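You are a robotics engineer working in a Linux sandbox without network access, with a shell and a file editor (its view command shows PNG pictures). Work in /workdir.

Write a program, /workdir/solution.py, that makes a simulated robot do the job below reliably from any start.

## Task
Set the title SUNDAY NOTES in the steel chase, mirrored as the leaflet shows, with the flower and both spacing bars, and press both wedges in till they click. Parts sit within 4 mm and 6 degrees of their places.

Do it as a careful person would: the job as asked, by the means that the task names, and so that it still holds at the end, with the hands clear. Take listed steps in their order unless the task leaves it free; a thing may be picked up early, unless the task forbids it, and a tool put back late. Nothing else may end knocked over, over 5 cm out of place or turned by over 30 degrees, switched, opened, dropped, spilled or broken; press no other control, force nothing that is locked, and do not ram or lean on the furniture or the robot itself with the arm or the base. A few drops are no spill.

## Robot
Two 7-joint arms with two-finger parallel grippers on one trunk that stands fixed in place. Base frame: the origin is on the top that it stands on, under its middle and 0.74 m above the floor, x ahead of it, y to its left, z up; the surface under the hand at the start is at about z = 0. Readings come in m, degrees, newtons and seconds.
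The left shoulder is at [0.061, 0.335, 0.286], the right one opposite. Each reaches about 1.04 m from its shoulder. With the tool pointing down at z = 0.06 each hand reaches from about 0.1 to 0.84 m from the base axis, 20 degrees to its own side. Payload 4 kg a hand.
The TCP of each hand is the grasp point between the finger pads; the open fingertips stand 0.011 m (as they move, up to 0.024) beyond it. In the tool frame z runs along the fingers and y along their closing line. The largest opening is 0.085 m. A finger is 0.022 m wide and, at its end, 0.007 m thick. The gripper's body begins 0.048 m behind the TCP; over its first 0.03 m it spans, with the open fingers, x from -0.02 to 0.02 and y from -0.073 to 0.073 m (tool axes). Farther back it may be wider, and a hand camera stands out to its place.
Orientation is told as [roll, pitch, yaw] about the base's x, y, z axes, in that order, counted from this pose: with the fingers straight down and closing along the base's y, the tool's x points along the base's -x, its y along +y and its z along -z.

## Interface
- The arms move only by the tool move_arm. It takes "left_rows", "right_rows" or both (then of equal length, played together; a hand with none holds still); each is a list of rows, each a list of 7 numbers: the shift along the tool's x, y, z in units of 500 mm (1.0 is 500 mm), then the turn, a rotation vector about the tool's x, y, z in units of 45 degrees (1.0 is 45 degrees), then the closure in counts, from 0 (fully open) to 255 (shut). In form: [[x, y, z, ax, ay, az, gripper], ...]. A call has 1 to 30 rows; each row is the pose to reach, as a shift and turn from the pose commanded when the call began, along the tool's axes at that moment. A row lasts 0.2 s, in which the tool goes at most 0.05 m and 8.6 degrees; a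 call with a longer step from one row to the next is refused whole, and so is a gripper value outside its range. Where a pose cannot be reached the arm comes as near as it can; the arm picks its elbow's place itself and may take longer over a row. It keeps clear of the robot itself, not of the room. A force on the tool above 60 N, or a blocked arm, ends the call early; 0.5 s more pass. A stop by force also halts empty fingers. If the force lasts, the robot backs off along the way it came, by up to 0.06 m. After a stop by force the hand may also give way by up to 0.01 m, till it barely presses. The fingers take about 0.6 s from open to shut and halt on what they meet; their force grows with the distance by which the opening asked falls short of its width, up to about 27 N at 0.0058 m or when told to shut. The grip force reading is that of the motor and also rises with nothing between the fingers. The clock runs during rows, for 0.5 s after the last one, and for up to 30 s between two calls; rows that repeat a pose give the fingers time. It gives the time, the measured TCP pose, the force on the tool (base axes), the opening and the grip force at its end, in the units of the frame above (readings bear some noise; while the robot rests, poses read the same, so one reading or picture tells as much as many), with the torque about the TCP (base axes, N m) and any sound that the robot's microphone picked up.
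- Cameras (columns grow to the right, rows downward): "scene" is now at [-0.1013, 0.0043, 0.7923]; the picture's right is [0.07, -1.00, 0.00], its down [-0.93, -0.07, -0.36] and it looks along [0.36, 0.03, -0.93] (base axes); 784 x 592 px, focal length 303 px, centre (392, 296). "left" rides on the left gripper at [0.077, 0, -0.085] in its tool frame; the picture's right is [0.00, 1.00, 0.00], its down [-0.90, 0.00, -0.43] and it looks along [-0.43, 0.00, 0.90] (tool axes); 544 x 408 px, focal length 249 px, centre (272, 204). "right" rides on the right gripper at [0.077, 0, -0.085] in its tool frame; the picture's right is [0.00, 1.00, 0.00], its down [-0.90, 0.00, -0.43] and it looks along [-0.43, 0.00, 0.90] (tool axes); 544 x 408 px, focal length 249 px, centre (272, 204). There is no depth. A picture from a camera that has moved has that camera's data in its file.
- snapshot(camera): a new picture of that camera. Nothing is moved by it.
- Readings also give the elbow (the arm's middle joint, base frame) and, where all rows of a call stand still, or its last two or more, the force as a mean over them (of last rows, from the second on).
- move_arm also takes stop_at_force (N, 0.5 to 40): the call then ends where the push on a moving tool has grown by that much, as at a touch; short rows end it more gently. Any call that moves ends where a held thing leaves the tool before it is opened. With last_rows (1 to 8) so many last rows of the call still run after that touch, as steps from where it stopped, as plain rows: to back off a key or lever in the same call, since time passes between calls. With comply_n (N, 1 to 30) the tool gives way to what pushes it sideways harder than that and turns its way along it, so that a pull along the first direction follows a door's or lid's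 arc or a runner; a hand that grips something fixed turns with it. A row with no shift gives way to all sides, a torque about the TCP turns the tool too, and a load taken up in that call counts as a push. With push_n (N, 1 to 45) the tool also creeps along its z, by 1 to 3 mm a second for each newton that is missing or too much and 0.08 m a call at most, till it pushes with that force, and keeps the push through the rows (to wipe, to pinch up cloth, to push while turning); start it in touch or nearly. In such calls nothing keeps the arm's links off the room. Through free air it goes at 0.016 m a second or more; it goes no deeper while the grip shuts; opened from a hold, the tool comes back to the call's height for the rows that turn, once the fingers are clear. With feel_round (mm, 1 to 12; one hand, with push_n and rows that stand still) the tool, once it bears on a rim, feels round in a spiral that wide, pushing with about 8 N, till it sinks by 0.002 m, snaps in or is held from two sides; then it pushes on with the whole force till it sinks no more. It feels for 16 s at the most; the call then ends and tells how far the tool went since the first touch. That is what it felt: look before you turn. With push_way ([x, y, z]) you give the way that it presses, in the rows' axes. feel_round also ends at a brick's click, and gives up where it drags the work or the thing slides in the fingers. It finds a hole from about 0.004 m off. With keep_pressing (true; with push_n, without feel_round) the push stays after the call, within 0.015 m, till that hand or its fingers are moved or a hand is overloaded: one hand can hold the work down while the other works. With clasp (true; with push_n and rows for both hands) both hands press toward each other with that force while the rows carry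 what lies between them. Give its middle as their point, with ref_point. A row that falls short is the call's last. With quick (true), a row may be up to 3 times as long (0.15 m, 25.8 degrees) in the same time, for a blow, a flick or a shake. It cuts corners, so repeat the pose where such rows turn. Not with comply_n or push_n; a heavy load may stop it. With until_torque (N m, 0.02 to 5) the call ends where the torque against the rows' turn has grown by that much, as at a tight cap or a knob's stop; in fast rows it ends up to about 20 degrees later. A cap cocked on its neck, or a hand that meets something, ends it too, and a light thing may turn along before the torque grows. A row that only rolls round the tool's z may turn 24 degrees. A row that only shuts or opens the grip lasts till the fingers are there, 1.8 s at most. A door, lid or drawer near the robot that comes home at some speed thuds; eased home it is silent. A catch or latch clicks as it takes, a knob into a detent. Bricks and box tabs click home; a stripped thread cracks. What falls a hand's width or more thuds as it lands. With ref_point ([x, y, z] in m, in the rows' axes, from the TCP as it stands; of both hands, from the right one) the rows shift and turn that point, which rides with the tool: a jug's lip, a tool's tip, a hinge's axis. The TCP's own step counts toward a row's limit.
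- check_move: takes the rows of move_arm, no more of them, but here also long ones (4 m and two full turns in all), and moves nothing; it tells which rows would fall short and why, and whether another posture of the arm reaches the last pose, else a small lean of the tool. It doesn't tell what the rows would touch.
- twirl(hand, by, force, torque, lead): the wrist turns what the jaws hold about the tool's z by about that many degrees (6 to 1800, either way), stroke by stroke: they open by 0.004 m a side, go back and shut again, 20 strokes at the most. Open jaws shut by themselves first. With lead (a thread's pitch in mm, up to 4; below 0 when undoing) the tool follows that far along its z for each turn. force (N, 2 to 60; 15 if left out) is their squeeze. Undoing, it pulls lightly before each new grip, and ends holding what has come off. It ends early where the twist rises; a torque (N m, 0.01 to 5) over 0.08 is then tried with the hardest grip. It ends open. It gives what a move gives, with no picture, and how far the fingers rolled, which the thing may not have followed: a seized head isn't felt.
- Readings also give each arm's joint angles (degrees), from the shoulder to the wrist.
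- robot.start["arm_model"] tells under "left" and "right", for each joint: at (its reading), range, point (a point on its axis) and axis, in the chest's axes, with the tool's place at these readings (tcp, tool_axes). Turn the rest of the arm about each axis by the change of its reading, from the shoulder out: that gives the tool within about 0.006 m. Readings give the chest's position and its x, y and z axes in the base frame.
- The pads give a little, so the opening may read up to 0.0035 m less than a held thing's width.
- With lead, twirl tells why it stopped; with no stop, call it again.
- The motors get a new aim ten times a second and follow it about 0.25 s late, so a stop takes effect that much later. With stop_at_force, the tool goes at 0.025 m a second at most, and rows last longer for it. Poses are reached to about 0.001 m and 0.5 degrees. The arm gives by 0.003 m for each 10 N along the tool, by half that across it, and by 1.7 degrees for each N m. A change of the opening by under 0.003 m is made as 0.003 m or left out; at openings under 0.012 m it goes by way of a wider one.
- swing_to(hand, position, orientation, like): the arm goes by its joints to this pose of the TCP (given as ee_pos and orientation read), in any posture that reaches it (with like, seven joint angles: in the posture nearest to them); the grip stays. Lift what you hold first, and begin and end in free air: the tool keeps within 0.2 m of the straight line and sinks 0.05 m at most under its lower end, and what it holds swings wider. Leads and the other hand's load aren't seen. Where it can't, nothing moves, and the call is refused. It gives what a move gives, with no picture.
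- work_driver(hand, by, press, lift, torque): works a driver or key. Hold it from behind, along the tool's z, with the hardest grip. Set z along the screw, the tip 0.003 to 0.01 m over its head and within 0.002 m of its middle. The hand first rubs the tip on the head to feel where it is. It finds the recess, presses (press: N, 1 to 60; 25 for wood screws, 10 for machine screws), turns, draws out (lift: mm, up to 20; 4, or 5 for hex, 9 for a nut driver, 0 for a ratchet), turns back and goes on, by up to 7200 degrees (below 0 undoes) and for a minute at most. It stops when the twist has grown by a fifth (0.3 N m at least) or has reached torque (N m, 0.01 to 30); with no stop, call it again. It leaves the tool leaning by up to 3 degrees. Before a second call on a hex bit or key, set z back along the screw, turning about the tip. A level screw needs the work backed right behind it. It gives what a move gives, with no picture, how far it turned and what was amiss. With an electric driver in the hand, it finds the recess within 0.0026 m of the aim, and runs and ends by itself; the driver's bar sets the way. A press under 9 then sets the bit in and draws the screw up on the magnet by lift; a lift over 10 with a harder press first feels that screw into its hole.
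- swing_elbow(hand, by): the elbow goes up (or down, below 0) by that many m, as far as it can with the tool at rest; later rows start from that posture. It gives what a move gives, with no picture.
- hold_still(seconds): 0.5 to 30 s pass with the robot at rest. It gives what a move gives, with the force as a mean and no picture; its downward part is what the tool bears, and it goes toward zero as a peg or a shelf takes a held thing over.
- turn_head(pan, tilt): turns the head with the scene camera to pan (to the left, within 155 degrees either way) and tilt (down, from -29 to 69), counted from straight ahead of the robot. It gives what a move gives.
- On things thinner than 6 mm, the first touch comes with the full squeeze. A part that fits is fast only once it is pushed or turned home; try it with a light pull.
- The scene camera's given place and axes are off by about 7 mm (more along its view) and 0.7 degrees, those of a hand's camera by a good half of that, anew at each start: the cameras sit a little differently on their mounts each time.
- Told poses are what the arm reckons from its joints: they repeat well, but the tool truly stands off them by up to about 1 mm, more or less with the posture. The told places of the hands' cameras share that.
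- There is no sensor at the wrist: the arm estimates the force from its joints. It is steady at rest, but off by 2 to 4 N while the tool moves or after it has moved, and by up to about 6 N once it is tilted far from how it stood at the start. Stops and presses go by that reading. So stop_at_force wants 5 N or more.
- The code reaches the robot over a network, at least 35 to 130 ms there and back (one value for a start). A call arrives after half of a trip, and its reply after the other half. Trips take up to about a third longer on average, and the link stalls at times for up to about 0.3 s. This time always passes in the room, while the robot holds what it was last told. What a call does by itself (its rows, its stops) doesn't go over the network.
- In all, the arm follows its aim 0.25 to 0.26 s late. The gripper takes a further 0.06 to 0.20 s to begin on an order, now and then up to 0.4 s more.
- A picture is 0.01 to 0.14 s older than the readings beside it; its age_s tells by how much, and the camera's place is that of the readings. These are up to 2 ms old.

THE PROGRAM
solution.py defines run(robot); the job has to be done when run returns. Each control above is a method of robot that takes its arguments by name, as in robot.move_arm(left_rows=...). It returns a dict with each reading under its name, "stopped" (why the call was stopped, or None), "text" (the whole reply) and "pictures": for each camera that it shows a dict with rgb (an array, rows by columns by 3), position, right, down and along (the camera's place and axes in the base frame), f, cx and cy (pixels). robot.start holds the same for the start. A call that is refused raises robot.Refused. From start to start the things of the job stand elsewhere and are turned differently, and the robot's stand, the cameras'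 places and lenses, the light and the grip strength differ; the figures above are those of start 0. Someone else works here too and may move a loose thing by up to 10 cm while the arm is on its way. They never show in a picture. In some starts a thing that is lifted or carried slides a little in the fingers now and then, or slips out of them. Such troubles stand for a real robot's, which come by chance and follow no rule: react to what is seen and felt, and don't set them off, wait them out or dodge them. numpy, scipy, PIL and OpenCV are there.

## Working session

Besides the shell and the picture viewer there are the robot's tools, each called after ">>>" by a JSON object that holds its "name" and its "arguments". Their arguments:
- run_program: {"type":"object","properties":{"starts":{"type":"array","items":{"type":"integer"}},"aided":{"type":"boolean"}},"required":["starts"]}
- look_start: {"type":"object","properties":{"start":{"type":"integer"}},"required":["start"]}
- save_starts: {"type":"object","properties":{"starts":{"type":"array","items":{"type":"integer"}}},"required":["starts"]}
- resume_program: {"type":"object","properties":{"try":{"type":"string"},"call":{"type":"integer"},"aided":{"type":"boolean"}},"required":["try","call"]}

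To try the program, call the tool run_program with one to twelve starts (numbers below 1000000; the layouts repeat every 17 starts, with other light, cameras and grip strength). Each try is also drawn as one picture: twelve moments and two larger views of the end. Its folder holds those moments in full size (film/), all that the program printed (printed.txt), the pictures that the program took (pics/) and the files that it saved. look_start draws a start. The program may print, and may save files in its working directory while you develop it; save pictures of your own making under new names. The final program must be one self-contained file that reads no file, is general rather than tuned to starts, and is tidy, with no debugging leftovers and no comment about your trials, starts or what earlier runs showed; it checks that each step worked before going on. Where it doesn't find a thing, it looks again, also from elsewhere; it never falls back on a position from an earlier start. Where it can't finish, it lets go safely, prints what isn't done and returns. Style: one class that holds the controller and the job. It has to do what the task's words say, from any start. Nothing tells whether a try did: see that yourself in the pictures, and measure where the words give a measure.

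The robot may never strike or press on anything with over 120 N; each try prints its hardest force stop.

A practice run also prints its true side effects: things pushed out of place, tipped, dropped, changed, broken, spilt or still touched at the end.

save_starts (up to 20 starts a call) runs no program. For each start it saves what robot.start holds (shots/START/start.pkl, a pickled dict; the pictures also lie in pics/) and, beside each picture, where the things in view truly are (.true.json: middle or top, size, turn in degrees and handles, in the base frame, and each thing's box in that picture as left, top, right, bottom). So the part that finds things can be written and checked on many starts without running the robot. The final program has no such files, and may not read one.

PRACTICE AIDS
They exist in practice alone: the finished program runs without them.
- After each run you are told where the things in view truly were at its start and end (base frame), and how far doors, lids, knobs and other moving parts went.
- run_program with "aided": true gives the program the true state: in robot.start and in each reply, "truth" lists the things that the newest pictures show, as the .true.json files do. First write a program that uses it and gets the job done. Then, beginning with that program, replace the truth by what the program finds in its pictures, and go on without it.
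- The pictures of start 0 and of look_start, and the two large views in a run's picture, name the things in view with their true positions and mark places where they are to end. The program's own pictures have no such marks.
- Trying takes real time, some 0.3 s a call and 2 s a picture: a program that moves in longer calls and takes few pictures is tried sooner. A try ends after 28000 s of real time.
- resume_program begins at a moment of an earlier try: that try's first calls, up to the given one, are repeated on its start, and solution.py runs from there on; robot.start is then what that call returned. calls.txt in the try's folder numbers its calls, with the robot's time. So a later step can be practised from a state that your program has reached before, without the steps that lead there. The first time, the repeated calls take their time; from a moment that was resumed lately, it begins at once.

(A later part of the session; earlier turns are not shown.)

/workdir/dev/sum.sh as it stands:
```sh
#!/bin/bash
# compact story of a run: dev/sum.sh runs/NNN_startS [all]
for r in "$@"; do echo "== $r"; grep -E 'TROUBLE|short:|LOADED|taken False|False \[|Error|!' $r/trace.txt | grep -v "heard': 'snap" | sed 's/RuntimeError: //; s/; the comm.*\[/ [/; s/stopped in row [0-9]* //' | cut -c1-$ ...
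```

>>> {"name": "run_program", "arguments": {"starts": [85,86,87,88,89,90,91,92,93,94,95,96], "aided": true}}

```text
start 85: the program ran to its end; ended at 875 s after 577 calls; force stops 0; side effects: none; picture: runs/042_start85/film.png
truly, at the start (base frame, m): letter s block middle [0.333, -0.353, 0.009], turned 76.0 degrees; letter u block middle [0.505, 0.194, 0.012], turned -69.0 degrees; letter n block middle [0.365, -0.081, 0.012], turned -123.0 degrees; letter d block middle [0.448, 0.206, 0.012], turned 96.0 degrees; letter a block middle [0.17, 0.143, 0.012], turned -103.0 degrees; letter y block middle [0.49, -0.057, 0.012], turned -158.0 degrees; spacing bar middle [0.291, 0.188, 0.007], turned -163.0 degrees; letter n block middle [0.512, 0.429, 0.012], turned 119.0 degrees; letter o block middle [0.115, -0.162, 0.012], turned 104.0 degrees; letter t block middle [0.336, -0.196, 0.017], turned 7.0 degrees; letter e block middle [0.468, 0.356, 0.012], turned 88.0 degrees; letter s block middle [0.331, 0.351, 0.017], turned -56.0 degrees; flower block middle [0.256, -0.306, 0.017], turned 19.0 degrees; spacing bar middle [0.474, -0.215, 0.007], turned 132.0 degrees; locking wedge middle [0.188, 0.016, 0.009], turned -130.0 degrees; locking wedge middle [0.517, 0.294, 0.009], turned 154.0 degrees
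truly, at the end (base frame, m): letter s block middle [0.29, 0.072, 0.016], turned -90.0 degrees; letter u block middle [0.34, 0.003, 0.016], turned -90.0 degrees; letter n block middle [0.34, 0.027, 0.016], turned -90.0 degrees; letter d block middle [0.34, 0.05, 0.016], turned -90.0 degrees; letter a block middle [0.34, 0.073, 0.016], turned -90.0 degrees; letter y block middle [0.34, 0.097, 0.016], turned -90.0 degrees; spacing bar middle [0.315, 0.05, 0.011], turned 90.0 degrees; letter n block middle [0.29, -0.015, 0.016], turned -90.0 degrees; letter o block middle [0.29, 0.009, 0.016], turned -90.0 degrees; letter t block middle [0.29, 0.032, 0.016], turned -90.0 degrees; letter e block middle [0.29, 0.053, 0.016], turned -90.0 degrees; letter s block middle [0.34, -0.018, 0.016], turned -90.0 degrees; flower block middle [0.289, 0.095, 0.016], turned 90.0 degrees; spacing bar middle [0.264, 0.05, 0.011], turned 90.0 degrees; locking wedge middle [0.339, 0.118, 0.021], turned -90.0 degrees; locking wedge middle [0.289, 0.118, 0.021], turned -90.0 degrees
Trouble: the wedge is not in the right hand
Trouble: the arm fell short
The title is set, and both wedges have clicked.
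truth of 16 worst mm/yaw/tilt [2.  0.2 0. ] clicks 2
seated 16 time  875 pictures 115 cpu 154

start 86: the program ran to its end; ended at 611 s after 450 calls; force stops 0; side effects: none; picture: runs/042_start86/film.png
truly, at the start (base frame, m): letter s block middle [0.264, -0.196, 0.012], turned 20.0 degrees; letter u block middle [0.225, 0.171, 0.012], turned -74.0 degrees; letter n block middle [0.144, -0.181, 0.012], turned -118.0 degrees; letter d block middle [0.534, 0.401, 0.012], turned 100.0 degrees; letter a block middle [0.397, 0.183, 0.012], turned 122.0 degrees; letter y block middle [0.274, -0.288, 0.012], turned -33.0 degrees; spacing bar middle [0.462, 0.305, 0.007], turned -133.0 degrees; letter n block middle [0.149, 0.01, 0.012], turned 65.0 degrees; letter o block middle [0.312, -0.077, 0.014], turned 30.0 degrees; letter t block middle [0.435, 0.067, 0.012], turned 9.0 degrees; letter e block middle [0.325, 0.446, 0.014], turned -144.0 degrees; letter s block middle [0.152, 0.244, 0.012], turned -128.0 degrees; flower block middle [0.309, -0.353, 0.012], turned -7.0 degrees; spacing bar middle [0.45, -0.049, 0.007], turned 128.0 degrees; locking wedge middle [0.41, 0.126, 0.009], turned -76.0 degrees; locking wedge middle [0.488, 0.145, 0.009], turned 40.0 degrees
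truly, at the end (base frame, m): letter s block middle [0.289, 0.073, 0.016], turned 90.0 degrees; letter u block middle [0.34, 0.004, 0.016], turned -90.0 degrees; letter n block middle [0.29, -0.014, 0.016], turned -90.0 degrees; letter d block middle [0.34, 0.051, 0.016], turned -90.0 degrees; letter a block middle [0.34, 0.073, 0.016], turned -90.0 degrees; letter y block middle [0.34, 0.097, 0.016], turned -90.0 degrees; spacing bar middle [0.315, 0.05, 0.011], turned -90.0 degrees; letter n block middle [0.34, 0.028, 0.016], turned -90.0 degrees; letter o block middle [0.29, 0.01, 0.016], turned 90.0 degrees; letter t block middle [0.29, 0.033, 0.016], turned -90.0 degrees; letter e block middle [0.289, 0.054, 0.016], turned -90.0 degrees; letter s block middle [0.34, -0.017, 0.016], turned 90.0 degrees; flower block middle [0.289, 0.095, 0.016], turned 90.0 degrees; spacing bar middle [0.264, 0.05, 0.011], turned 90.0 degrees; locking wedge middle [0.339, 0.118, 0.021], turned 90.0 degrees; locking wedge middle [0.289, 0.118, 0.021], turned 90.0 degrees
The title is set, and both wedges have clicked.
truth of 16 worst mm/yaw/tilt [1.9 0.  0. ] clicks 2
seated 16 time  611 pictures 88 cpu 81

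start 87: the program ran to its end; ended at 842 s after 557 calls; force stops 0; side effects: none; picture: runs/042_start87/film.png
truly, at the start (base frame, m): letter s block middle [0.214, 0.122, 0.017], turned -32.0 degrees; letter u block middle [0.25, 0.657, 0.017], turned -172.0 degrees; letter n block middle [0.33, -0.041, 0.017], turned -145.0 degrees; letter d block middle [0.237, 0.453, 0.015], turned -126.0 degrees; letter a block middle [0.361, 0.558, 0.017], turned -109.0 degrees; letter y block middle [0.067, 0.133, 0.012], turned -114.0 degrees; spacing bar middle [0.017, 0.625, 0.007], turned -102.0 degrees; letter n block middle [0.431, 0.582, 0.012], turned -97.0 degrees; letter o block middle [0.185, -0.021, 0.017], turned 95.0 degrees; letter t block middle [0.321, 0.14, 0.015], turned 167.0 degrees; letter e block middle [0.44, 0.36, 0.012], turned -94.0 degrees; flower block middle [0.275, -0.177, 0.012], turned 25.0 degrees; spacing bar middle [0.392, 0.077, 0.007], turned -102.0 degrees; locking wedge middle [0.38, 0.264, 0.009], turned 47.0 degrees; locking wedge middle [0.108, 0.224, 0.009], turned 127.0 degrees; type board middle [0.255, 0.025, 0.003], turned -90.0 degrees
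truly, at the end (base frame, m): letter s block middle [0.29, 0.232, 0.016], turned -90.0 degrees; letter u block middle [0.29, 0.253, 0.016], turned -90.0 degrees; letter n block middle [0.24, 0.235, 0.016], turned -90.0 degrees; letter d block middle [0.29, 0.301, 0.016], turned -90.0 degrees; letter a block middle [0.29, 0.323, 0.016], turned -90.0 degrees; letter y block middle [0.29, 0.347, 0.016], turned -90.0 degrees; spacing bar middle [0.215, 0.3, 0.011], turned 90.0 degrees; letter n block middle [0.29, 0.277, 0.016], turned -90.0 degrees; letter o block middle [0.24, 0.259, 0.016], turned 90.0 degrees; letter t block middle [0.24, 0.282, 0.016], turned -90.0 degrees; letter e block middle [0.24, 0.303, 0.016], turned -90.0 degrees; letter s block middle [0.24, 0.322, 0.016], turned 90.0 degrees; flower block middle [0.24, 0.345, 0.016], turned -90.0 degrees; spacing bar middle [0.265, 0.3, 0.011], turned -90.0 degrees; locking wedge middle [0.289, 0.368, 0.021], turned -90.0 degrees; locking wedge middle [0.239, 0.368, 0.021], turned -90.0 degrees
The title is set, and both wedges have clicked.
truth of 16 worst mm/yaw/tilt [1.3 0.  0. ] clicks 2
seated 16 time  841 pictures 101 cpu 102

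start 88: the program ran to its end; ended at 801 s after 558 calls; force stops 0; side effects: none; picture: runs/042_start88/film.png
truly, at the start (base frame, m): letter s block middle [0.5, -0.325, 0.012], turned -124.0 degrees; letter u block middle [0.168, 0.219, 0.015], turned 79.0 degrees; letter d block middle [0.171, 0.114, 0.012], turned -81.0 degrees; letter a block middle [0.341, 0.07, 0.012], turned 69.0 degrees; letter y block middle [0.289, -0.232, 0.017], turned -58.0 degrees; spacing bar middle [0.454, 0.316, 0.007], turned 61.0 degrees; letter n block middle [0.459, -0.005, 0.012], turned -130.0 degrees; letter o block middle [0.464, -0.445, 0.012], turned -134.0 degrees; letter t block middle [0.327, -0.009, 0.016], turned -25.0 degrees; letter e block middle [0.416, 0.054, 0.012], turned 50.0 degrees; letter s block middle [0.494, 0.189, 0.012], turned 41.0 degrees; flower block middle [0.394, -0.401, 0.015], turned 99.0 degrees; spacing bar middle [0.459, -0.142, 0.007], turned -58.0 degrees; locking wedge middle [0.442, 0.115, 0.009], turned 79.0 degrees; locking wedge middle [0.198, -0.211, 0.009], turned -103.0 degrees; leaflet middle [0.641, -0.077, 0.133], turned -86.0 degrees
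truly, at the end (base frame, m): letter s block middle [0.29, -0.028, 0.016], turned -90.0 degrees; letter u block middle [0.34, -0.096, 0.016], turned -90.0 degrees; letter n block middle [0.29, -0.115, 0.016], turned -90.0 degrees; letter d block middle [0.34, -0.049, 0.016], turned -90.0 degrees; letter a block middle [0.34, -0.027, 0.016], turned -90.0 degrees; letter y block middle [0.34, -0.003, 0.016], turned -90.0 degrees; spacing bar middle [0.264, -0.05, 0.011], turned -90.0 degrees; letter n block middle [0.34, -0.072, 0.016], turned -90.0 degrees; letter o block middle [0.29, -0.091, 0.016], turned -90.0 degrees; letter t block middle [0.29, -0.068, 0.016], turned -90.0 degrees; letter e block middle [0.29, -0.047, 0.016], turned -90.0 degrees; letter s block middle [0.34, -0.117, 0.016], turned 90.0 degrees; flower block middle [0.29, -0.005, 0.016], turned 90.0 degrees; spacing bar middle [0.315, -0.05, 0.011], turned -90.0 degrees; locking wedge middle [0.289, 0.018, 0.021], turned 90.0 degrees; locking wedge middle [0.339, 0.018, 0.021], turned 90.0 degrees
Trouble: the arm fell short
Trouble: the arm fell short
The title is set, and both wedges have clicked.
truth of 16 worst mm/yaw/tilt [1.7 0.2 0. ] clicks 2
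seated 16 time  801 pictures 111 cpu 105

start 89: the program ran to its end; ended at 697 s after 498 calls; force stops 0; side effects: none; picture: runs/042_start89/film.png
truly, at the start (base frame, m): letter s block middle [0.04, 0.109, 0.012], turned 32.0 degrees; letter u block middle [0.552, -0.065, 0.012], turned -77.0 degrees; letter n block middle [0.204, 0.02, 0.017], turned -73.0 degrees; letter d block middle [0.912, 0.028, 0.014], turned -61.0 degrees; letter a block middle [0.728, -0.07, 0.012], turned -80.0 degrees; letter y block middle [0.186, -0.068, 0.012], turned 46.0 degrees; spacing bar middle [0.658, 0.248, 0.007], turned 170.0 degrees; letter n block middle [0.813, 0.024, 0.017], turned -166.0 degrees; letter o block middle [0.361, -0.12, 0.012], turned 91.0 degrees; letter t block middle [0.545, -0.147, 0.012], turned 17.0 degrees; letter e block middle [0.745, 0.094, 0.017], turned -132.0 degrees; letter s block middle [0.87, -0.111, 0.012], turned -97.0 degrees; flower block middle [0.106, 0.025, 0.015], turned 114.0 degrees; spacing bar middle [0.359, -0.066, 0.007], turned 5.0 degrees; locking wedge middle [0.198, -0.131, 0.009], turned -134.0 degrees; locking wedge middle [0.616, 0.166, 0.009], turned -36.0 degrees
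truly, at the end (base frame, m): letter s block middle [0.432, 0.01, 0.016], turned 0.0 degrees; letter u block middle [0.454, 0.01, 0.016], turned 180.0 degrees; letter n block middle [0.477, 0.01, 0.016], turned 180.0 degrees; letter d block middle [0.501, 0.01, 0.016], turned 180.0 degrees; letter a block middle [0.523, 0.01, 0.016], turned 180.0 degrees; letter y block middle [0.547, 0.01, 0.016], turned 180.0 degrees; spacing bar middle [0.5, 0.085, 0.011], turned 180.0 degrees; letter n block middle [0.436, 0.06, 0.016], turned 180.0 degrees; letter o block middle [0.459, 0.06, 0.016], turned 180.0 degrees; letter t block middle [0.482, 0.06, 0.016], turned 180.0 degrees; letter e block middle [0.503, 0.06, 0.016], turned 180.0 degrees; letter s block middle [0.523, 0.06, 0.016], turned 0.0 degrees; flower block middle [0.545, 0.06, 0.016], turned 180.0 degrees; spacing bar middle [0.5, 0.035, 0.011], turned 0.0 degrees; locking wedge middle [0.568, 0.061, 0.021], turned 180.0 degrees; locking wedge middle [0.568, 0.011, 0.021], turned 0.0 degrees
The title is set, and both wedges have clicked.
truth of 16 worst mm/yaw/tilt [1.7 0.2 0. ] clicks 2
seated 16 time  697 pictures 93 cpu 89

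start 90: the program ran to its end; ended at 842 s after 599 calls; force stops 0; side effects: none; picture: runs/042_start90/film.png
truly, at the start (base frame, m): letter s block middle [0.304, -0.089, 0.012], turned -135.0 degrees; letter u block middle [0.911, -0.065, 0.012], turned 60.0 degrees; letter n block middle [0.578, 0.047, 0.016], turned 98.0 degrees; letter d block middle [0.709, 0.169, 0.012], turned -137.0 degrees; letter a block middle [0.646, 0.162, 0.012], turned 92.0 degrees; letter y block middle [0.503, -0.093, 0.012], turned 108.0 degrees; spacing bar middle [0.907, -0.127, 0.007], turned -174.0 degrees; letter n block middle [0.727, 0.292, 0.012], turned -43.0 degrees; letter o block middle [0.451, -0.08, 0.012], turned -161.0 degrees; letter t block middle [0.436, 0.236, 0.012], turned 148.0 degrees; letter e block middle [0.893, 0.021, 0.017], turned 109.0 degrees; letter s block middle [1.016, 0.064, 0.012], turned 89.0 degrees; flower block middle [0.248, 0.12, 0.017], turned 37.0 degrees; spacing bar middle [0.163, -0.073, 0.007], turned 58.0 degrees; locking wedge middle [0.366, -0.143, 0.009], turned 128.0 degrees; locking wedge middle [0.65, -0.083, 0.009], turned 99.0 degrees
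truly, at the end (base frame, m): letter s block middle [0.623, 0.061, 0.016], turned 180.0 degrees; letter u block middle [0.553, 0.01, 0.016], turned -180.0 degrees; letter n block middle [0.577, 0.01, 0.016], turned -180.0 degrees; letter d block middle [0.6, 0.01, 0.016], turned 180.0 degrees; letter a block middle [0.623, 0.01, 0.016], turned 180.0 degrees; letter y block middle [0.647, 0.01, 0.016], turned 180.0 degrees; spacing bar middle [0.6, 0.035, 0.011], turned 0.0 degrees; letter n block middle [0.536, 0.06, 0.016], turned -180.0 degrees; letter o block middle [0.56, 0.06, 0.016], turned 180.0 degrees; letter t block middle [0.583, 0.06, 0.016], turned 180.0 degrees; letter e block middle [0.604, 0.06, 0.016], turned 180.0 degrees; letter s block middle [0.532, 0.01, 0.016], turned -180.0 degrees; flower block middle [0.645, 0.061, 0.016], turned 0.0 degrees; spacing bar middle [0.6, 0.086, 0.011], turned 0.0 degrees; locking wedge middle [0.668, 0.061, 0.021], turned 179.0 degrees; locking wedge middle [0.668, 0.011, 0.021], turned -180.0 degrees
The title is set, and both wedges have clicked.
truth of 16 worst mm/yaw/tilt [1.8 0.8 0. ] clicks 2
seated 16 time  842 pictures 112 cpu 121

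start 91: the program ran to its end; ended at 904 s after 641 calls; force stops 0; side effects: none; picture: runs/042_start91/film.png
truly, at the start (base frame, m): letter s block middle [0.137, 0.055, 0.012], turned -140.0 degrees; letter u block middle [0.194, 0.253, 0.012], turned 152.0 degrees; letter n block middle [0.169, -0.21, 0.012], turned -96.0 degrees; letter y block middle [0.579, -0.15, 0.012], turned 9.0 degrees; spacing bar middle [0.521, 0.447, 0.007], turned -129.0 degrees; letter n block middle [0.262, 0.358, 0.017], turned 108.0 degrees; letter o block middle [0.318, -0.135, 0.017], turned -45.0 degrees; letter t block middle [0.136, 0.123, 0.012], turned 155.0 degrees; letter e block middle [0.299, 0.159, 0.016], turned 113.0 degrees; letter s block middle [0.186, 0.317, 0.012], turned 63.0 degrees; flower block middle [0.152, -0.125, 0.012], turned -64.0 degrees; spacing bar middle [0.433, -0.255, 0.007], turned -114.0 degrees; locking wedge middle [0.429, 0.101, 0.009], turned -176.0 degrees; locking wedge middle [0.405, 0.212, 0.009], turned 96.0 degrees; leaflet middle [0.609, 0.115, 0.133], turned -103.0 degrees; type board middle [0.305, -0.125, 0.003], turned -90.0 degrees
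truly, at the end (base frame, m): letter s block middle [0.29, 0.172, 0.016], turned 90.0 degrees; letter u block middle [0.34, 0.103, 0.016], turned -90.0 degrees; letter n block middle [0.289, 0.085, 0.016], turned -90.0 degrees; letter d block middle [0.34, 0.15, 0.016], turned -90.0 degrees; letter a block middle [0.34, 0.173, 0.016], turned -90.0 degrees; letter y block middle [0.34, 0.196, 0.016], turned -90.0 degrees; spacing bar middle [0.264, 0.15, 0.011], turned 90.0 degrees; letter n block middle [0.34, 0.127, 0.016], turned -90.0 degrees; letter o block middle [0.29, 0.109, 0.016], turned -90.0 degrees; letter t block middle [0.29, 0.132, 0.016], turned -90.0 degrees; letter e block middle [0.29, 0.153, 0.016], turned -90.0 degrees; letter s block middle [0.34, 0.082, 0.016], turned -90.0 degrees; flower block middle [0.29, 0.195, 0.016], turned -90.0 degrees; spacing bar middle [0.315, 0.15, 0.011], turned -90.0 degrees; locking wedge middle [0.289, 0.218, 0.021], turned -90.0 degrees; locking wedge middle [0.339, 0.218, 0.021], turned 90.0 degrees
The title is set, and both wedges have clicked.
truth of 16 worst mm/yaw/tilt [1.3 0.3 0. ] clicks 2
seated 16 time  904 pictures 124 cpu 136

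start 92: the program ran to its end; ended at 941 s after 640 calls; force stops 0; side effects: none; picture: runs/042_start92/film.png
truly, at the start (base frame, m): letter s block middle [0.215, -0.091, 0.012], turned 85.0 degrees; letter u block middle [0.484, -0.053, 0.012], turned -82.0 degrees; letter n block middle [0.038, 0.13, 0.012], turned 36.0 degrees; letter d block middle [0.712, 0.233, 0.012], turned 7.0 degrees; letter a block middle [0.944, 0.031, 0.012], turned 152.0 degrees; letter y block middle [0.221, -0.143, 0.012], turned -95.0 degrees; spacing bar middle [0.843, -0.178, 0.007], turned -61.0 degrees; letter n block middle [0.668, -0.085, 0.015], turned -148.0 degrees; letter o block middle [0.101, -0.071, 0.012], turned -64.0 degrees; letter t block middle [0.537, 0.022, 0.016], turned 37.0 degrees; letter e block middle [0.719, 0.083, 0.017], turned 111.0 degrees; letter s block middle [0.776, 0.046, 0.017], turned 112.0 degrees; flower block middle [0.252, 0.207, 0.012], turned -111.0 degrees; spacing bar middle [0.374, -0.067, 0.007], turned 72.0 degrees; locking wedge middle [0.567, -0.097, 0.009], turned -56.0 degrees; locking wedge middle [0.471, 0.21, 0.009], turned 122.0 degrees
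truly, at the end (base frame, m): letter s block middle [0.432, 0.01, 0.016], turned 0.0 degrees; letter u block middle [0.454, 0.01, 0.016], turned 180.0 degrees; letter n block middle [0.436, 0.061, 0.016], turned 180.0 degrees; letter d block middle [0.501, 0.01, 0.016], turned 180.0 degrees; letter a block middle [0.523, 0.01, 0.016], turned 180.0 degrees; letter y block middle [0.547, 0.01, 0.016], turned 180.0 degrees; spacing bar middle [0.5, 0.086, 0.011], turned -180.0 degrees; letter n block middle [0.478, 0.01, 0.016], turned 180.0 degrees; letter o block middle [0.46, 0.061, 0.016], turned -180.0 degrees; letter t block middle [0.483, 0.061, 0.016], turned -180.0 degrees; letter e block middle [0.504, 0.061, 0.016], turned -180.0 degrees; letter s block middle [0.523, 0.06, 0.016], turned 0.0 degrees; flower block middle [0.545, 0.06, 0.016], turned -180.0 degrees; spacing bar middle [0.5, 0.035, 0.011], turned 0.0 degrees; locking wedge middle [0.568, 0.061, 0.021], turned 0.0 degrees; locking wedge middle [0.568, 0.011, 0.021], turned 0.0 degrees
Trouble: stopped in row 11 (right hand): the arm was blocked; the commanded pose is now the measured one
Trouble: stopped in row 9 (left hand): the held thing left the tool; the commanded pose is now the measured one
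Trouble: the wedge is not in the left hand
The title is set, and both wedges have clicked.
truth of 16 worst mm/yaw/tilt [2.6 0.  0. ] clicks 2
seated 16 time  940 pictures 123 cpu 140

start 93: the program ran to its end; ended at 813 s after 567 calls; force stops 0; side effects: none; picture: runs/042_start93/film.png
truly, at the start (base frame, m): letter s block middle [0.164, -0.047, 0.012], turned 82.0 degrees; letter u block middle [0.429, 0.102, 0.012], turned 83.0 degrees; letter n block middle [0.25, 0.004, 0.016], turned -22.0 degrees; letter d block middle [0.223, 0.487, 0.015], turned -77.0 degrees; letter a block middle [0.325, 0.176, 0.012], turned -96.0 degrees; letter y block middle [0.464, -0.067, 0.012], turned -25.0 degrees; spacing bar middle [0.525, 0.368, 0.007], turned 125.0 degrees; letter n block middle [0.312, 0.279, 0.015], turned -136.0 degrees; letter o block middle [0.403, -0.105, 0.012], turned 42.0 degrees; letter t block middle [0.387, -0.049, 0.012], turned -28.0 degrees; letter e block middle [0.423, 0.173, 0.012], turned -133.0 degrees; letter s block middle [0.161, 0.326, 0.015], turned 168.0 degrees; flower block middle [0.101, -0.115, 0.012], turned -137.0 degrees; spacing bar middle [0.449, -0.256, 0.007], turned 114.0 degrees; locking wedge middle [0.371, 0.038, 0.009], turned 18.0 degrees; locking wedge middle [0.103, 0.065, 0.009], turned 41.0 degrees
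truly, at the end (base frame, m): letter s block middle [0.29, -0.018, 0.016], turned -90.0 degrees; letter u block middle [0.29, 0.003, 0.016], turned -90.0 degrees; letter n block middle [0.29, 0.027, 0.016], turned -90.0 degrees; letter d block middle [0.29, 0.051, 0.016], turned -90.0 degrees; letter a block middle [0.29, 0.073, 0.016], turned -90.0 degrees; letter y block middle [0.29, 0.097, 0.016], turned -90.0 degrees; spacing bar middle [0.214, 0.05, 0.011], turned 90.0 degrees; letter n block middle [0.239, -0.014, 0.016], turned -90.0 degrees; letter o block middle [0.239, 0.009, 0.016], turned 90.0 degrees; letter t block middle [0.239, 0.032, 0.016], turned -90.0 degrees; letter e block middle [0.239, 0.053, 0.016], turned -90.0 degrees; letter s block middle [0.239, 0.072, 0.016], turned -90.0 degrees; flower block middle [0.239, 0.095, 0.016], turned -90.0 degrees; spacing bar middle [0.264, 0.05, 0.011], turned 90.0 degrees; locking wedge middle [0.239, 0.118, 0.021], turned 90.0 degrees; locking wedge middle [0.289, 0.118, 0.021], turned 90.0 degrees
Trouble: the arm fell short
Trouble: the arm fell short
The title is set, and both wedges have clicked.
truth of 16 worst mm/yaw/tilt [1.7 0.1 0. ] clicks 2
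seated 16 time  813 pictures 110 cpu 114

start 94: the program ran to its end; ended at 832 s after 577 calls; force stops 0; side effects: none; picture: runs/042_start94/film.png
truly, at the start (base frame, m): letter s block middle [0.237, -0.361, 0.017], turned 5.0 degrees; letter u block middle [0.305, -0.041, 0.016], turned 49.0 degrees; letter n block middle [0.229, -0.189, 0.012], turned -111.0 degrees; letter d block middle [0.196, 0.051, 0.012], turned -126.0 degrees; letter a block middle [0.297, 0.156, 0.017], turned 99.0 degrees; letter y block middle [0.445, -0.191, 0.012], turned 90.0 degrees; spacing bar middle [0.239, 0.366, 0.007], turned -167.0 degrees; letter n block middle [0.476, 0.257, 0.012], turned -86.0 degrees; letter o block middle [0.496, -0.052, 0.012], turned 13.0 degrees; letter t block middle [0.408, -0.09, 0.012], turned -4.0 degrees; letter e block middle [0.44, -0.031, 0.012], turned -126.0 degrees; letter s block middle [0.176, -0.106, 0.012], turned -13.0 degrees; flower block middle [0.497, -0.232, 0.012], turned -59.0 degrees; spacing bar middle [0.538, -0.33, 0.007], turned 134.0 degrees; locking wedge middle [0.114, 0.0, 0.009], turned 26.0 degrees; locking wedge middle [0.452, 0.078, 0.009], turned 178.0 degrees
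truly, at the end (base frame, m): letter s block middle [0.29, -0.027, 0.016], turned -90.0 degrees; letter u block middle [0.34, -0.097, 0.016], turned -90.0 degrees; letter n block middle [0.34, -0.073, 0.016], turned -90.0 degrees; letter d block middle [0.34, -0.05, 0.016], turned -90.0 degrees; letter a block middle [0.34, -0.026, 0.016], turned -90.0 degrees; letter y block middle [0.34, -0.003, 0.016], turned -90.0 degrees; spacing bar middle [0.315, -0.05, 0.011], turned 90.0 degrees; letter n block middle [0.29, -0.114, 0.016], turned -90.0 degrees; letter o block middle [0.29, -0.091, 0.016], turned 90.0 degrees; letter t block middle [0.29, -0.068, 0.016], turned -90.0 degrees; letter e block middle [0.29, -0.047, 0.016], turned -90.0 degrees; letter s block middle [0.34, -0.118, 0.016], turned 90.0 degrees; flower block middle [0.29, -0.005, 0.016], turned 90.0 degrees; spacing bar middle [0.264, -0.05, 0.011], turned 90.0 degrees; locking wedge middle [0.289, 0.018, 0.021], turned -90.0 degrees; locking wedge middle [0.339, 0.018, 0.021], turned 90.0 degrees
Trouble: stopped in row 6 (left hand): the force on the tool changed by as much as was asked; the commanded pose now lies on the row's line, as far along as the tool got
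Trouble: stopped in row 3 (left hand): the held thing left the tool; the commanded pose is now the measured one
Trouble: the arm fell short
The title is set, and both wedges have clicked.
truth of 16 worst mm/yaw/tilt [1.2 0.1 0. ] clicks 2
seated 16 time  832 pictures 114 cpu 133

start 95: the program ran to its end; ended at 855 s after 593 calls; force stops 0; side effects: none; picture: runs/042_start95/film.png
truly, at the start (base frame, m): letter s block middle [0.149, -0.142, 0.012], turned -26.0 degrees; letter u block middle [0.118, 0.257, 0.012], turned 32.0 degrees; letter n block middle [0.174, 0.077, 0.012], turned -8.0 degrees; letter d block middle [0.476, 0.138, 0.012], turned 57.0 degrees; letter a block middle [0.39, 0.379, 0.016], turned 138.0 degrees; letter y block middle [0.432, -0.136, 0.012], turned -82.0 degrees; spacing bar middle [0.416, 0.245, 0.007], turned -87.0 degrees; letter n block middle [0.423, 0.102, 0.012], turned 173.0 degrees; letter o block middle [0.293, -0.335, 0.017], turned -89.0 degrees; letter t block middle [0.5, -0.138, 0.012], turned -66.0 degrees; letter e block middle [0.32, 0.357, 0.017], turned 127.0 degrees; letter s block middle [0.354, -0.118, 0.012], turned 36.0 degrees; flower block middle [0.173, -0.015, 0.012], turned 84.0 degrees; spacing bar middle [0.521, -0.267, 0.007], turned 140.0 degrees; locking wedge middle [0.519, 0.277, 0.009], turned -144.0 degrees; locking wedge middle [0.444, 0.019, 0.009], turned -18.0 degrees
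truly, at the end (base frame, m): letter s block middle [0.29, 0.022, 0.016], turned 90.0 degrees; letter u block middle [0.34, -0.047, 0.016], turned -90.0 degrees; letter n block middle [0.34, -0.023, 0.016], turned -90.0 degrees; letter d block middle [0.34, 0.001, 0.016], turned -90.0 degrees; letter a block middle [0.34, 0.023, 0.016], turned -90.0 degrees; letter y block middle [0.34, 0.047, 0.016], turned -90.0 degrees; spacing bar middle [0.315, 0.0, 0.011], turned 90.0 degrees; letter n block middle [0.29, -0.065, 0.016], turned -90.0 degrees; letter o block middle [0.29, -0.041, 0.016], turned 90.0 degrees; letter t block middle [0.29, -0.018, 0.016], turned -90.0 degrees; letter e block middle [0.29, 0.003, 0.016], turned -90.0 degrees; letter s block middle [0.34, -0.068, 0.016], turned 90.0 degrees; flower block middle [0.29, 0.045, 0.016], turned 90.0 degrees; spacing bar middle [0.264, 0.0, 0.011], turned 90.0 degrees; locking wedge middle [0.289, 0.068, 0.021], turned -90.0 degrees; locking wedge middle [0.339, 0.068, 0.021], turned 90.0 degrees
Trouble: stopped in row 12 (left hand): the held thing left the tool; the commanded pose is now the measured one
Trouble: stopped in row 4 (left hand): the held thing left the tool; the commanded pose is now the measured one
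The title is set, and both wedges have clicked.
truth of 16 worst mm/yaw/tilt [1.6 0.  0. ] clicks 2
seated 16 time  855 pictures 110 cpu 108

start 96: the program ran to its end; ended at 804 s after 547 calls; force stops 0; side effects: none; picture: runs/042_start96/film.png
truly, at the start (base frame, m): letter s block middle [0.479, -0.058, 0.012], turned 136.0 degrees; letter u block middle [0.083, 0.205, 0.012], turned -23.0 degrees; letter n block middle [0.026, -0.162, 0.012], turned -42.0 degrees; letter d block middle [0.306, 0.424, 0.017], turned 113.0 degrees; letter a block middle [0.213, 0.38, 0.017], turned 5.0 degrees; letter y block middle [0.189, -0.034, 0.017], turned 87.0 degrees; spacing bar middle [0.26, 0.291, 0.007], turned 178.0 degrees; letter n block middle [0.403, 0.503, 0.012], turned -47.0 degrees; letter o block middle [0.139, 0.025, 0.012], turned 28.0 degrees; letter t block middle [0.24, 0.11, 0.016], turned 167.0 degrees; letter s block middle [0.119, 0.141, 0.012], turned 104.0 degrees; flower block middle [0.403, -0.026, 0.012], turned 2.0 degrees; spacing bar middle [0.33, -0.304, 0.007], turned -9.0 degrees; locking wedge middle [0.385, -0.166, 0.009], turned 31.0 degrees; locking wedge middle [0.076, 0.089, 0.009], turned 9.0 degrees; type board middle [0.255, 0.425, 0.003], turned -90.0 degrees
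truly, at the end (base frame, m): letter s block middle [0.24, 0.172, 0.016], turned 90.0 degrees; letter u block middle [0.29, 0.103, 0.016], turned -90.0 degrees; letter n block middle [0.29, 0.127, 0.016], turned -90.0 degrees; letter d block middle [0.29, 0.151, 0.016], turned -90.0 degrees; letter a block middle [0.29, 0.173, 0.016], turned -90.0 degrees; letter y block middle [0.29, 0.197, 0.016], turned -90.0 degrees; spacing bar middle [0.265, 0.15, 0.011], turned -90.0 degrees; letter n block middle [0.24, 0.085, 0.016], turned -90.0 degrees; letter o block middle [0.24, 0.109, 0.016], turned -90.0 degrees; letter t block middle [0.24, 0.132, 0.016], turned -90.0 degrees; letter e block middle [0.24, 0.153, 0.016], turned -90.0 degrees; letter s block middle [0.29, 0.082, 0.016], turned 90.0 degrees; flower block middle [0.24, 0.195, 0.016], turned 90.0 degrees; spacing bar middle [0.214, 0.15, 0.011], turned 90.0 degrees; locking wedge middle [0.239, 0.218, 0.021], turned 90.0 degrees; locking wedge middle [0.289, 0.218, 0.021], turned -90.0 degrees
The title is set, and both wedges have clicked.
truth of 16 worst mm/yaw/tilt [1.7 0.2 0. ] clicks 2
seated 16 time  804 pictures 103 cpu 103
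```

```bash
cd /workdir; W=260 dev/sum.sh runs/042_start{85,88,92,93,94,95}; cat dev/trace.py
```

```text
== runs/042_start85
 226    ! move_arm (right hand): the force on the tool changed by as muc 
 525    ! move_arm (left hand): the force on the tool changed by as much 
 575 TROUBLE the wedge is not in the right hand ['advance', 'take', 'take', 'check_grip']
     short: [ -3.2  -1.1 -22.5] [ 49.2  83.9 -47.5   3.4  39.3  87.1  10.7] [1.1 0.9 0.6] [('right hand out of reach, approached as far as the arm can', 'row 3 (row 3: joint 4 at its end (1 is at the shoulder); short by 0.005 m and 1.0 degrees)')]
 630 TROUBLE the arm fell short ['advance', 'take', 'take', 'go']
 858    ! move_arm (left hand): the force on the tool changed by as much 
== runs/042_start88
     short: [ -0.    3.1 -11.6] [ 83.9  47.1   0.1  78.8   9.2  55.3 -11. ] [-0.4 -1.3 -0.7] [('right hand out of reach, approached as far as the arm can', 'row 1 (row 1: the arm would meet the other arm; short by 0.011 m and 2.0 degrees)')]
 122 TROUBLE the arm fell short ['advance', 'take', 'take', 'go']
     short: [-2.   5.1 -2.8] [ 84.8  46.5   1.2  78.9   9.2  55.9 -11.2] [0.1 0.3 0.6] [('right hand out of reach, approached as far as the arm can', 'row 2 (row 2: the arm would meet the other arm; short by 0.007 m and 1.0 degrees)')]
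 133 TROUBLE the arm fell short ['advance', 'take', 'take', 'go']
     short: [-5.  -0.4  0.8] [ 32.7  41.7 -30.4 108.6  33.6  44.5   6.6] [-0.7  7.7  1.1] [('right hand out of reach, approached as far as the arm can', 'row 2 (row 2: the arm would meet the other arm; short by 0.007 m and 1.0 degrees)')]
     short: [-5.4 -0.1 -0.8] [ 82.7  36.9  36.9 120.9 -52.   33.1 -96.8] [-0.5  8.  -0.5] [('right hand out of reach, approached as far as the arm can', 'row 2 (row 2: the arm would meet the other arm; short by 0.007 m and 1.0 degrees)')]
 697    ! move_arm (right hand): the force on the tool changed by as muc 
== runs/042_start92
  81    ! move_arm (right hand): the arm was blocked; the commanded pos 
  81 TROUBLE (right hand): the arm was blocked ['advance', 'examine', 'examine', 'puzzle_out', 'puzzle_out', 'sweep_to', 'go']
 292    ! move_arm (left hand): the held thing left the tool; the comman 
 292 TROUBLE (left hand): the held thing left the tool ['advance', 'put_aside', 'put_aside', 'sweep_to', 'go']
     short: [-5.3  0.8 -1.6] [ 26.3  49.4  -9.8  81.5  16.   44.7 136.5] [ 7.7  2.6 -0.7] [('the right upper arm leant on something, up to 62 N', ''), ('hardest press of base, trunk or arm so far', '62 N'), ('stops so far', '1')]
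     short: [ 4.9  0.3 -1.8] [ 49.2  51.4  39.2  87.8 -37.7  48.    1.8] [ 8.   2.3 -0.4] [('the right upper arm leant on something, up to 62 N', ''), ('hardest press of base, trunk or arm so far', '62 N'), ('stops so far', '1')]
 711    ! move_arm (left hand): the held thing left the tool; the comman 
 713 TROUBLE the wedge is not in the left hand ['advance', 'put_aside', 'put_aside', 'check_grip']
== runs/042_start93
 307    ! move_arm (left hand): the force on the tool changed by as much 
 322   taken False v46 [313.8 278.3  11.9] tilt 11.4 width 48.1
     short: [20.1 -6.3 -5.4] [ 78.6  59.    0.2  51.9  -5.2  67.9 -88.4] [-1.  -0.2  0.1] [('right hand out of reach, approached as far as the arm can', "row 2 (row 2: the arm would meet the robot's body; short by 0.008 m and 6.0 degrees)")]
 436 TROUBLE the arm fell short ['advance', 'take', 'take', 'go']
     short: [  1.5 -19.7 -20.4] [ 77.7  62.8  -2.9  38.9  -2.6  78.4 -89.4] [ 0.3 -0.6 -0.3] [('right hand out of reach, approached as far as the arm can', "row 2 (row 2: the arm would meet the robot's body; short by 0.028 m and 5.0 degrees)")]
 462 TROUBLE the arm fell short ['advance', 'take', 'take', 'go']
 584    ! move_arm (left hand): the force on the tool changed by as much 
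 721    ! move_arm (left hand): the force on the tool changed by as much 
 796    ! move_arm (left hand): the force on the tool changed by as much 
== runs/042_start94
 122    ! move_arm (left hand): the force on the tool changed by as much 
 122 TROUBLE (left hand): the force on the tool changed by as much as wa ['advance', 'take', 'take', 'go']
 283    ! move_arm (left hand): the held thing left the tool; the comman 
 283 TROUBLE (left hand): the held thing left the tool ['advance', 'set_part', 'travel', 'sweep_to', 'go']
     short: [-13.3  18.2 -17.7] [ 53.1  80.2 -30.8   2.5  30.7 101.4   4.7] [-0.6  0.   1. ] [('left hand out of reach, approached as far as the arm can', 'row 2 (row 2: joint 4 at its end (1 is at the shoulder); short by 0.029 m and 3.0 degrees)')]
 495 TROUBLE the arm fell short ['advance', 'take', 'take', 'go']
 816    ! move_arm (right hand): the force on the tool changed by as muc 
== runs/042_start95
 385    ! move_arm (left hand): the held thing left the tool; the comma 
 385 TROUBLE (left hand): the held thing left the tool ['advance', 'set_part', 'travel', 'sweep_to', 'go']
 440    ! move_arm (left hand): the held thing left the tool; the comman {'heard': 'thud'}
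 440 TROUBLE (left hand): the held thing left the tool ['advance', 'put_aside', 'put_aside', 'sweep_to', 'go']
 666    ! move_arm (left hand): the force on the tool changed by as much 
 770    ! move_arm (left hand): the force on the tool changed by as much 
 836    ! move_arm (left hand): the force on the tool changed by as much 
import pickle, time, traceback, os
np.set_printoptions(suppress=True,linewidth=200,precision=1)
TN={'letter %s block'%k.lower():k for k in WIDTHS}; TN.update({'flower block':'*','spacing bar':'bar','locking wedge':'wedge'})
LOG=open('trace.txt','w')
def log(*a): print(*a,file=LOG,flush=True)
LAST=[0]
def fit_part(*a,_f=fit_part,**k):
    LAST[0]=_f(*a,**k); return LAST[0]
class Dev(Typesetter):
    n=0; views=[]; clicks=0
    def t(self): return '%4.0f'%self.state['time_s']
    def call(self,name,**k):
        r=super().call(name,**k)
        extra={key:v for key,v in self.state.items() if 'hear' in key}
        if 'push_n' in k: h=[x for x in HANDS if x+'_rows' in k][0]; log(self.t(),'   push',k.get('push_n'),'z %.1f'%(1e3*self.state[h+'_ee_pos'][2]),np.array(self.state[h+'_force']))
        if r or extra: log(self.t(),'   !',name,(r or '')[:70],extra or '')
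        self.clicks+='snap' in str(extra)
        for key in extra: del self.state[key]
        return r
    def view(self,camera,picture=None):
        v=super().view(camera,picture)
        if picture is None: self.n+=1; picture=self.state['pictures'][camera]
        v.n=self.n
        pickle.dump(dict(pic=picture,pose=v.pose,tool=getattr(v,'tool',None),cover=v.cover,colour=self.colours[camera],chase=self.chase,leaflet=self.leaflet,seated=self.seated,parts=self.parts,load=self.load,camera=camera),open('v%03d.pkl'%self.n,'wb'))
        return v
    def rel(self,pose): return (inv(self.chase)@pose)[:3,3]*1e3
    def notice(self,view):
        super().notice(view); log(self.t(),'  v%d:'%view.n,' '.join(p.kind+('' if p.sure else '?') for p in self.parts))
    def examine(self,part):
        log(self.t(),'examine',part.kind,self.rel(part.pose),part.looks); super().examine(part)
    def puzzle_out(self,part,view):
        n=self.n; a=(part.kind,part.pose.copy()); c=time.process_time(); super().puzzle_out(part,view); tr=self.truth(view.camera,part)
        pickle.dump(dict(views=list(range(n,self.n+1)),kind=a[0],pose=a[1],known=[p for p in self.parts if p.sure and p is not part],truth=tr),open('p%03d.pkl'%n,'wb'))
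        log(self.t(),'  PUZZLE v%d-%d'%(n,self.n),a[0],'->',part.kind,part.quality==ALL_ROUND,self.rel(part.pose),np.round(part.pose[2,:3],2).tolist(),'tilt %.0f'%np.degrees(np.arccos(part.pose[2,2].clip(-1,1))),tr and ('true',TN[tr['name']],self.rel(shift(*tr['centre'])),round(tr['tilt'])),'cpu %.0f'%(time.process_time()-c))
    def truth(self,camera,part):
        t=[x for x in self.state.get('truth') or [] if x['name'] in TN and colour_of(TN[x['name']])==colour_of(part.kind)]
        return min(t,key=lambda x:norm(x['centre']-part.pose[:3,3]),default=None)
    def swing(self,hand,stops):
        t=self.state['time_s']; super().swing(hand,stops); log(self.t(),'  swing','LOADED' if self.load[hand] else '',hand,'%.0f s'%(self.state['time_s']-t))
    def take(self,part,hold):
        g=hold.pose@hold.grasp.pose
        log(self.t(),'take',part.kind,hold.hand,self.rel(part.pose),hold.purpose.upper(),'lean %.0f cost %.1f'%(np.degrees(np.arccos(min(1,-g[2,2]))),hold.cost))
        r=super().take(part,hold)
        log(self.t(),'  taken',r,'v%d'%self.n,part.pose[:3,3]*1e3,'tilt %.1f'%np.degrees(np.arccos(min(1,np.abs(part.pose[2,:3]).max()))),'width %.1f'%(1e3*self.state[hold.hand+'_grip_width'])); return r
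    def drag(self,part,hold):
        a=self.rel(part.pose); super().drag(part,hold); self.state={**self.state,**self.robot.snapshot(camera=hold.hand)}; tr=self.truth(hold.hand,part)
        log(self.t(),'DRAG',part.kind,hold.hand,a,'->',self.rel(part.pose),'true',tr and (self.rel(shift(*tr['centre'])),tr['tilt']))
    def put_aside(self,hand,*a):
        super().put_aside(hand,*a); log(self.t(),'  put aside',self.rel(self.parts[-1].pose))
    def measure_load(self,hand,view):
        a=self.load[hand].pose; super().measure_load(hand,view); o=offset(a,self.load[hand].pose); log(self.t(),'  v%d load moved'%view.n,o[:3]*1e3,np.degrees(o[3:]))
    def fit_chase(self,view,pose,*b):
        r=super().fit_chase(view,pose,*b); o=offset(pose,r); log(self.t(),'  v%d chase'%view.n,o[:3]*1e3,'%.2f'%np.degrees(o[5])); return r
    def move(self,hand,corners,*a,**k):
        r=super().move(hand,corners,*a,**k); l=self.load[hand]
        if r and 'short' in r: log('     short:',offset(corners[-1],self.tool(hand))[:3]*1e3,self.joints(hand),np.array(self.state[hand+'_force']),[(k,str(v)[:150]) for k,v in self.state.items() if k not in self.robot.start and not any(w in k for w in ('taken','allow','mean','stopped in'))])
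        if l and k.get('stop_at_force')==15 and l.kind in ('bar','wedge'):
            o=offset(self.chase@SLOTS[self.seated][1],self.tool(hand)@l.pose); log(self.t(),'    at',o[:3]*1e3,np.degrees(o[3:]),'force',np.array(self.state[hand+'_force'])@self.chase[:3,:3])
        return r
    def let_go(self,hand,spare):
        f=np.array(self.state[hand+'_force']); p=super().let_go(hand,spare); o=offset(self.chase@SLOTS[self.seated][1],p.pose)
        if norm(o[:3])<0.02: log(self.t(),'  let go',o[:3]*1e3,np.degrees(o[3:]),'force',f@self.chase[:3,:3])
        return p
    def inspect(self):
        self.quiet=[]; n=self.seated; super().inspect(); q=np.array(self.quiet or [[0]*4]); self.quiet=None
        log(self.t(),'inspect v%d'%self.n,n,'->',self.seated,self.astray,'worst mm %.1f yaw %.1f'%tuple(q[:,:2].max(0)),'share %.2f match %.2f'%tuple(q[:,2:].min(0)))
    def feel(self,hand,seat,goal):
        r=super().feel(hand,seat,goal); log(self.t(),'    felt',r[:3,3]*1e3,'%.2f'%yaw_of(r),'force',np.array(self.state[hand+'_force'])@self.chase[:3,:3]); return r
    quiet=None
    def sits(self,view,index):
        kind,slot=SLOTS[index]; r=super().sits(view,index); p,s=LAST[0]
        if kind not in OUTLINES:
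            if self.quiet is None or (kind=='bar' and not r): log(self.t(),'  v%d sits'%view.n,kind,r)
            return r
        if self.quiet is not None: o=offset(self.chase@slot,p); self.quiet.append((1e3*norm(o[:3]),abs(np.degrees(o[5])),s,sign_match(view,kind,p))); return r
        o=offset(self.chase@slot,p); log(self.t(),'  v%d sits'%view.n,kind,r,o[:3]*1e3,np.degrees(o[3:]),round(s,2),'%.2f'%sign_match(view,kind,p) if kind in OUTLINES else ''); return r
    def attempt(self,step,*a):
        def s(*a):
            try: step(*a)
            except Exception:
                log(self.t(),'TROUBLE',traceback.format_exc().splitlines()[-1][:90],[l.split()[-1] for l in traceback.format_exc().splitlines() if l.startswith('  File')][1:]); raise
        return super().attempt(s,*a)
DEV=Dev
def run(robot):
    d=DEV(robot)
    try: d.work()
    except Exception: log(traceback.format_exc()); print(traceback.format_exc()[-600:])
    T=robot.snapshot(camera='scene').get('truth') or []; E=[]
    for k,s in SLOTS[:d.seated]:
        P=d.chase@s; c=[t for t in T if TN.get(t['name'])==k]
        if c:
            t=min(c,key=lambda t:norm(t['centre']-P[:3,3])); sym=180 if k in REVERSIBLE else 360
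            E.append((1e3*norm(t['centre']-P[:3,3]),abs((t['yaw']-yaw_of(P)+sym/2)%sym-sym/2),t['tilt']))
    print('truth of',len(E),'worst mm/yaw/tilt',np.max(E,0) if E else '','clicks',d.clicks)
    print('seated',d.seated,'time',d.t(),'pictures',d.n,'cpu %.0f'%time.process_time())
```

```bash
cd /workdir; ls runs/042_start92 | head -30; sed -n 1,40p runs/042_start92/trace.txt | cut -c1-200; grep -n -i -E "blocked|leant" runs/042_start92/calls.txt | cut -c1-400 | head; echo; grep -l -i -E "leant|was blocked" runs/*/trace.txt runs/*/calls.txt runs/*/printed.txt 2>/dev/null
```

```text
calls.txt
film
film.png
p004.pkl
p013.pkl
p082.pkl
p093.pkl
p099.pkl
p108.pkl
p114.pkl
pics
printed.txt
solution.py
trace.txt
v000.pkl
v001.pkl
v002.pkl
v003.pkl
v004.pkl
v005.pkl
v006.pkl
v007.pkl
v008.pkl
v009.pkl
v010.pkl
v011.pkl
v012.pkl
v013.pkl
v014.pkl
v015.pkl
   7   swing  left 7 s
  10   swing  right 3 s
  17   v2 chase [0. 0. 0.] -0.00
  22   swing  left 5 s
  26   v3 chase [-0. -0. -0.] -0.00
  26   v1: wedge? wedge? block? block? block? block? block? block? block? block? block? block? block? block? bar? bar?
  26   v2: wedge? wedge block? block? block? block? block? block? T E block? block? block? block? bar? bar?
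  26   v3: wedge wedge block? N block? block? U block? T E block? block? block? block? bar? bar?
  26 examine T [-37.6  23.3  14.1] 0
  33   v4: wedge wedge block? N block? block? U block? T E block? block? block? block? bar? bar?
  41   PUZZLE v4-7 T -> T True [-37.3  22.6  15.3] [0.0, -0.0, 1.0] tilt 0 ('true', 'T', array([-38.6,  23.9,  15.7]), 0) cpu 3
  50 take T right [-37.3  22.6  15.3] MOVE lean 0 cost 0.3
  50   v8: wedge wedge block? N block? block? U block? T E block? block? block? block? bar? bar?
  57   taken True v9 [535.8  22.9  15.2] tilt 0.0 width 22.5
  66   put aside [ 140.  -105.    11.5]
  66 examine bar [125.6 112.9  10.9] 0
  70   v10: wedge wedge block? N block? block? U block? E block? block? block? block? bar? bar T
  81    ! move_arm stopped in row 11 (right hand): the arm was blocked; the commanded pos 
  81 TROUBLE RuntimeError: stopped in row 11 (right hand): the arm was blocked; the commanded pose is n ['advance', 'examine', 'examine', 'puzzle_out', 'puzzle_out', 'sweep_to', 'go']
  81 examine bar [125.8 111.7   7.2] 1
  86   v13: wedge wedge block? N block? block? U Y? E block? block? block? block? bar? bar T
  96   PUZZLE v13-16 bar -> bar True [125.7 111.7   7.2] [0.0, 0.0, 1.0] tilt 0 ('true', 'bar', array([124.7, 112.5,   6.7]), 0) cpu 4
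 107 take bar right [125.7 111.7   7.2] MOVE lean 0 cost 0.4
 107   v17: wedge wedge block? N block? block? U Y? E block? S block? block? bar? bar T
 114   taken True v18 [372.9 -66.2   7.5] tilt 0.0 width 18.1
 124   put aside [140. 105.   7.]
 128 take S right [286.4 135.5  11.4] SET lean 20 cost 1.0
 128   v19: wedge wedge block? N block? block? U Y E O S block? block? bar? T bar
 135   taken True v20 [213.7 -91.1  11.5] tilt 0.0 width 31.9
 138   v21 load moved [ 1.  -0.1  0.1] [ 0.  -2.7 -0.1]
 138   v21 chase [-0.2 -0.2 -0.6] -0.12
 147   let go [-0.3 -0.3  1. ] [-0.1  0.1 -0.1] force [-4.  -2.2 -1.1]
 147   v22 sits S True [-0.8 -0.1 -0.3] [ 0.3 -0.4  0.7] 0.79 0.63
 153 take U right [13.6 98.9  9.4] SET lean 6 cost 0.6
 153   v23: wedge wedge block? N block? block? U Y E O block? block? bar? T bar
 160   taken True v24 [483.  -51.9  11. ] tilt 0.0 width 31.9
 166   v25 load moved [ 0.6 -0.   0.2] [-0.1 -1.   0.1]
 166   v25 chase [-0.   0.1 -0. ] -0.12
 174   let go [-0.7 -0.1  1.4] [-0.4 -0.   0. ] force [-2.3 -2.2 -0.8]
 175   v26 sits U True [-1.2 -0.4 -0.3] [ 0.5 -1.  -0. ] 0.84 0.79

runs/020_start7/trace.txt
runs/024_start22/trace.txt
runs/042_start92/trace.txt
runs/042_start92/printed.txt
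```

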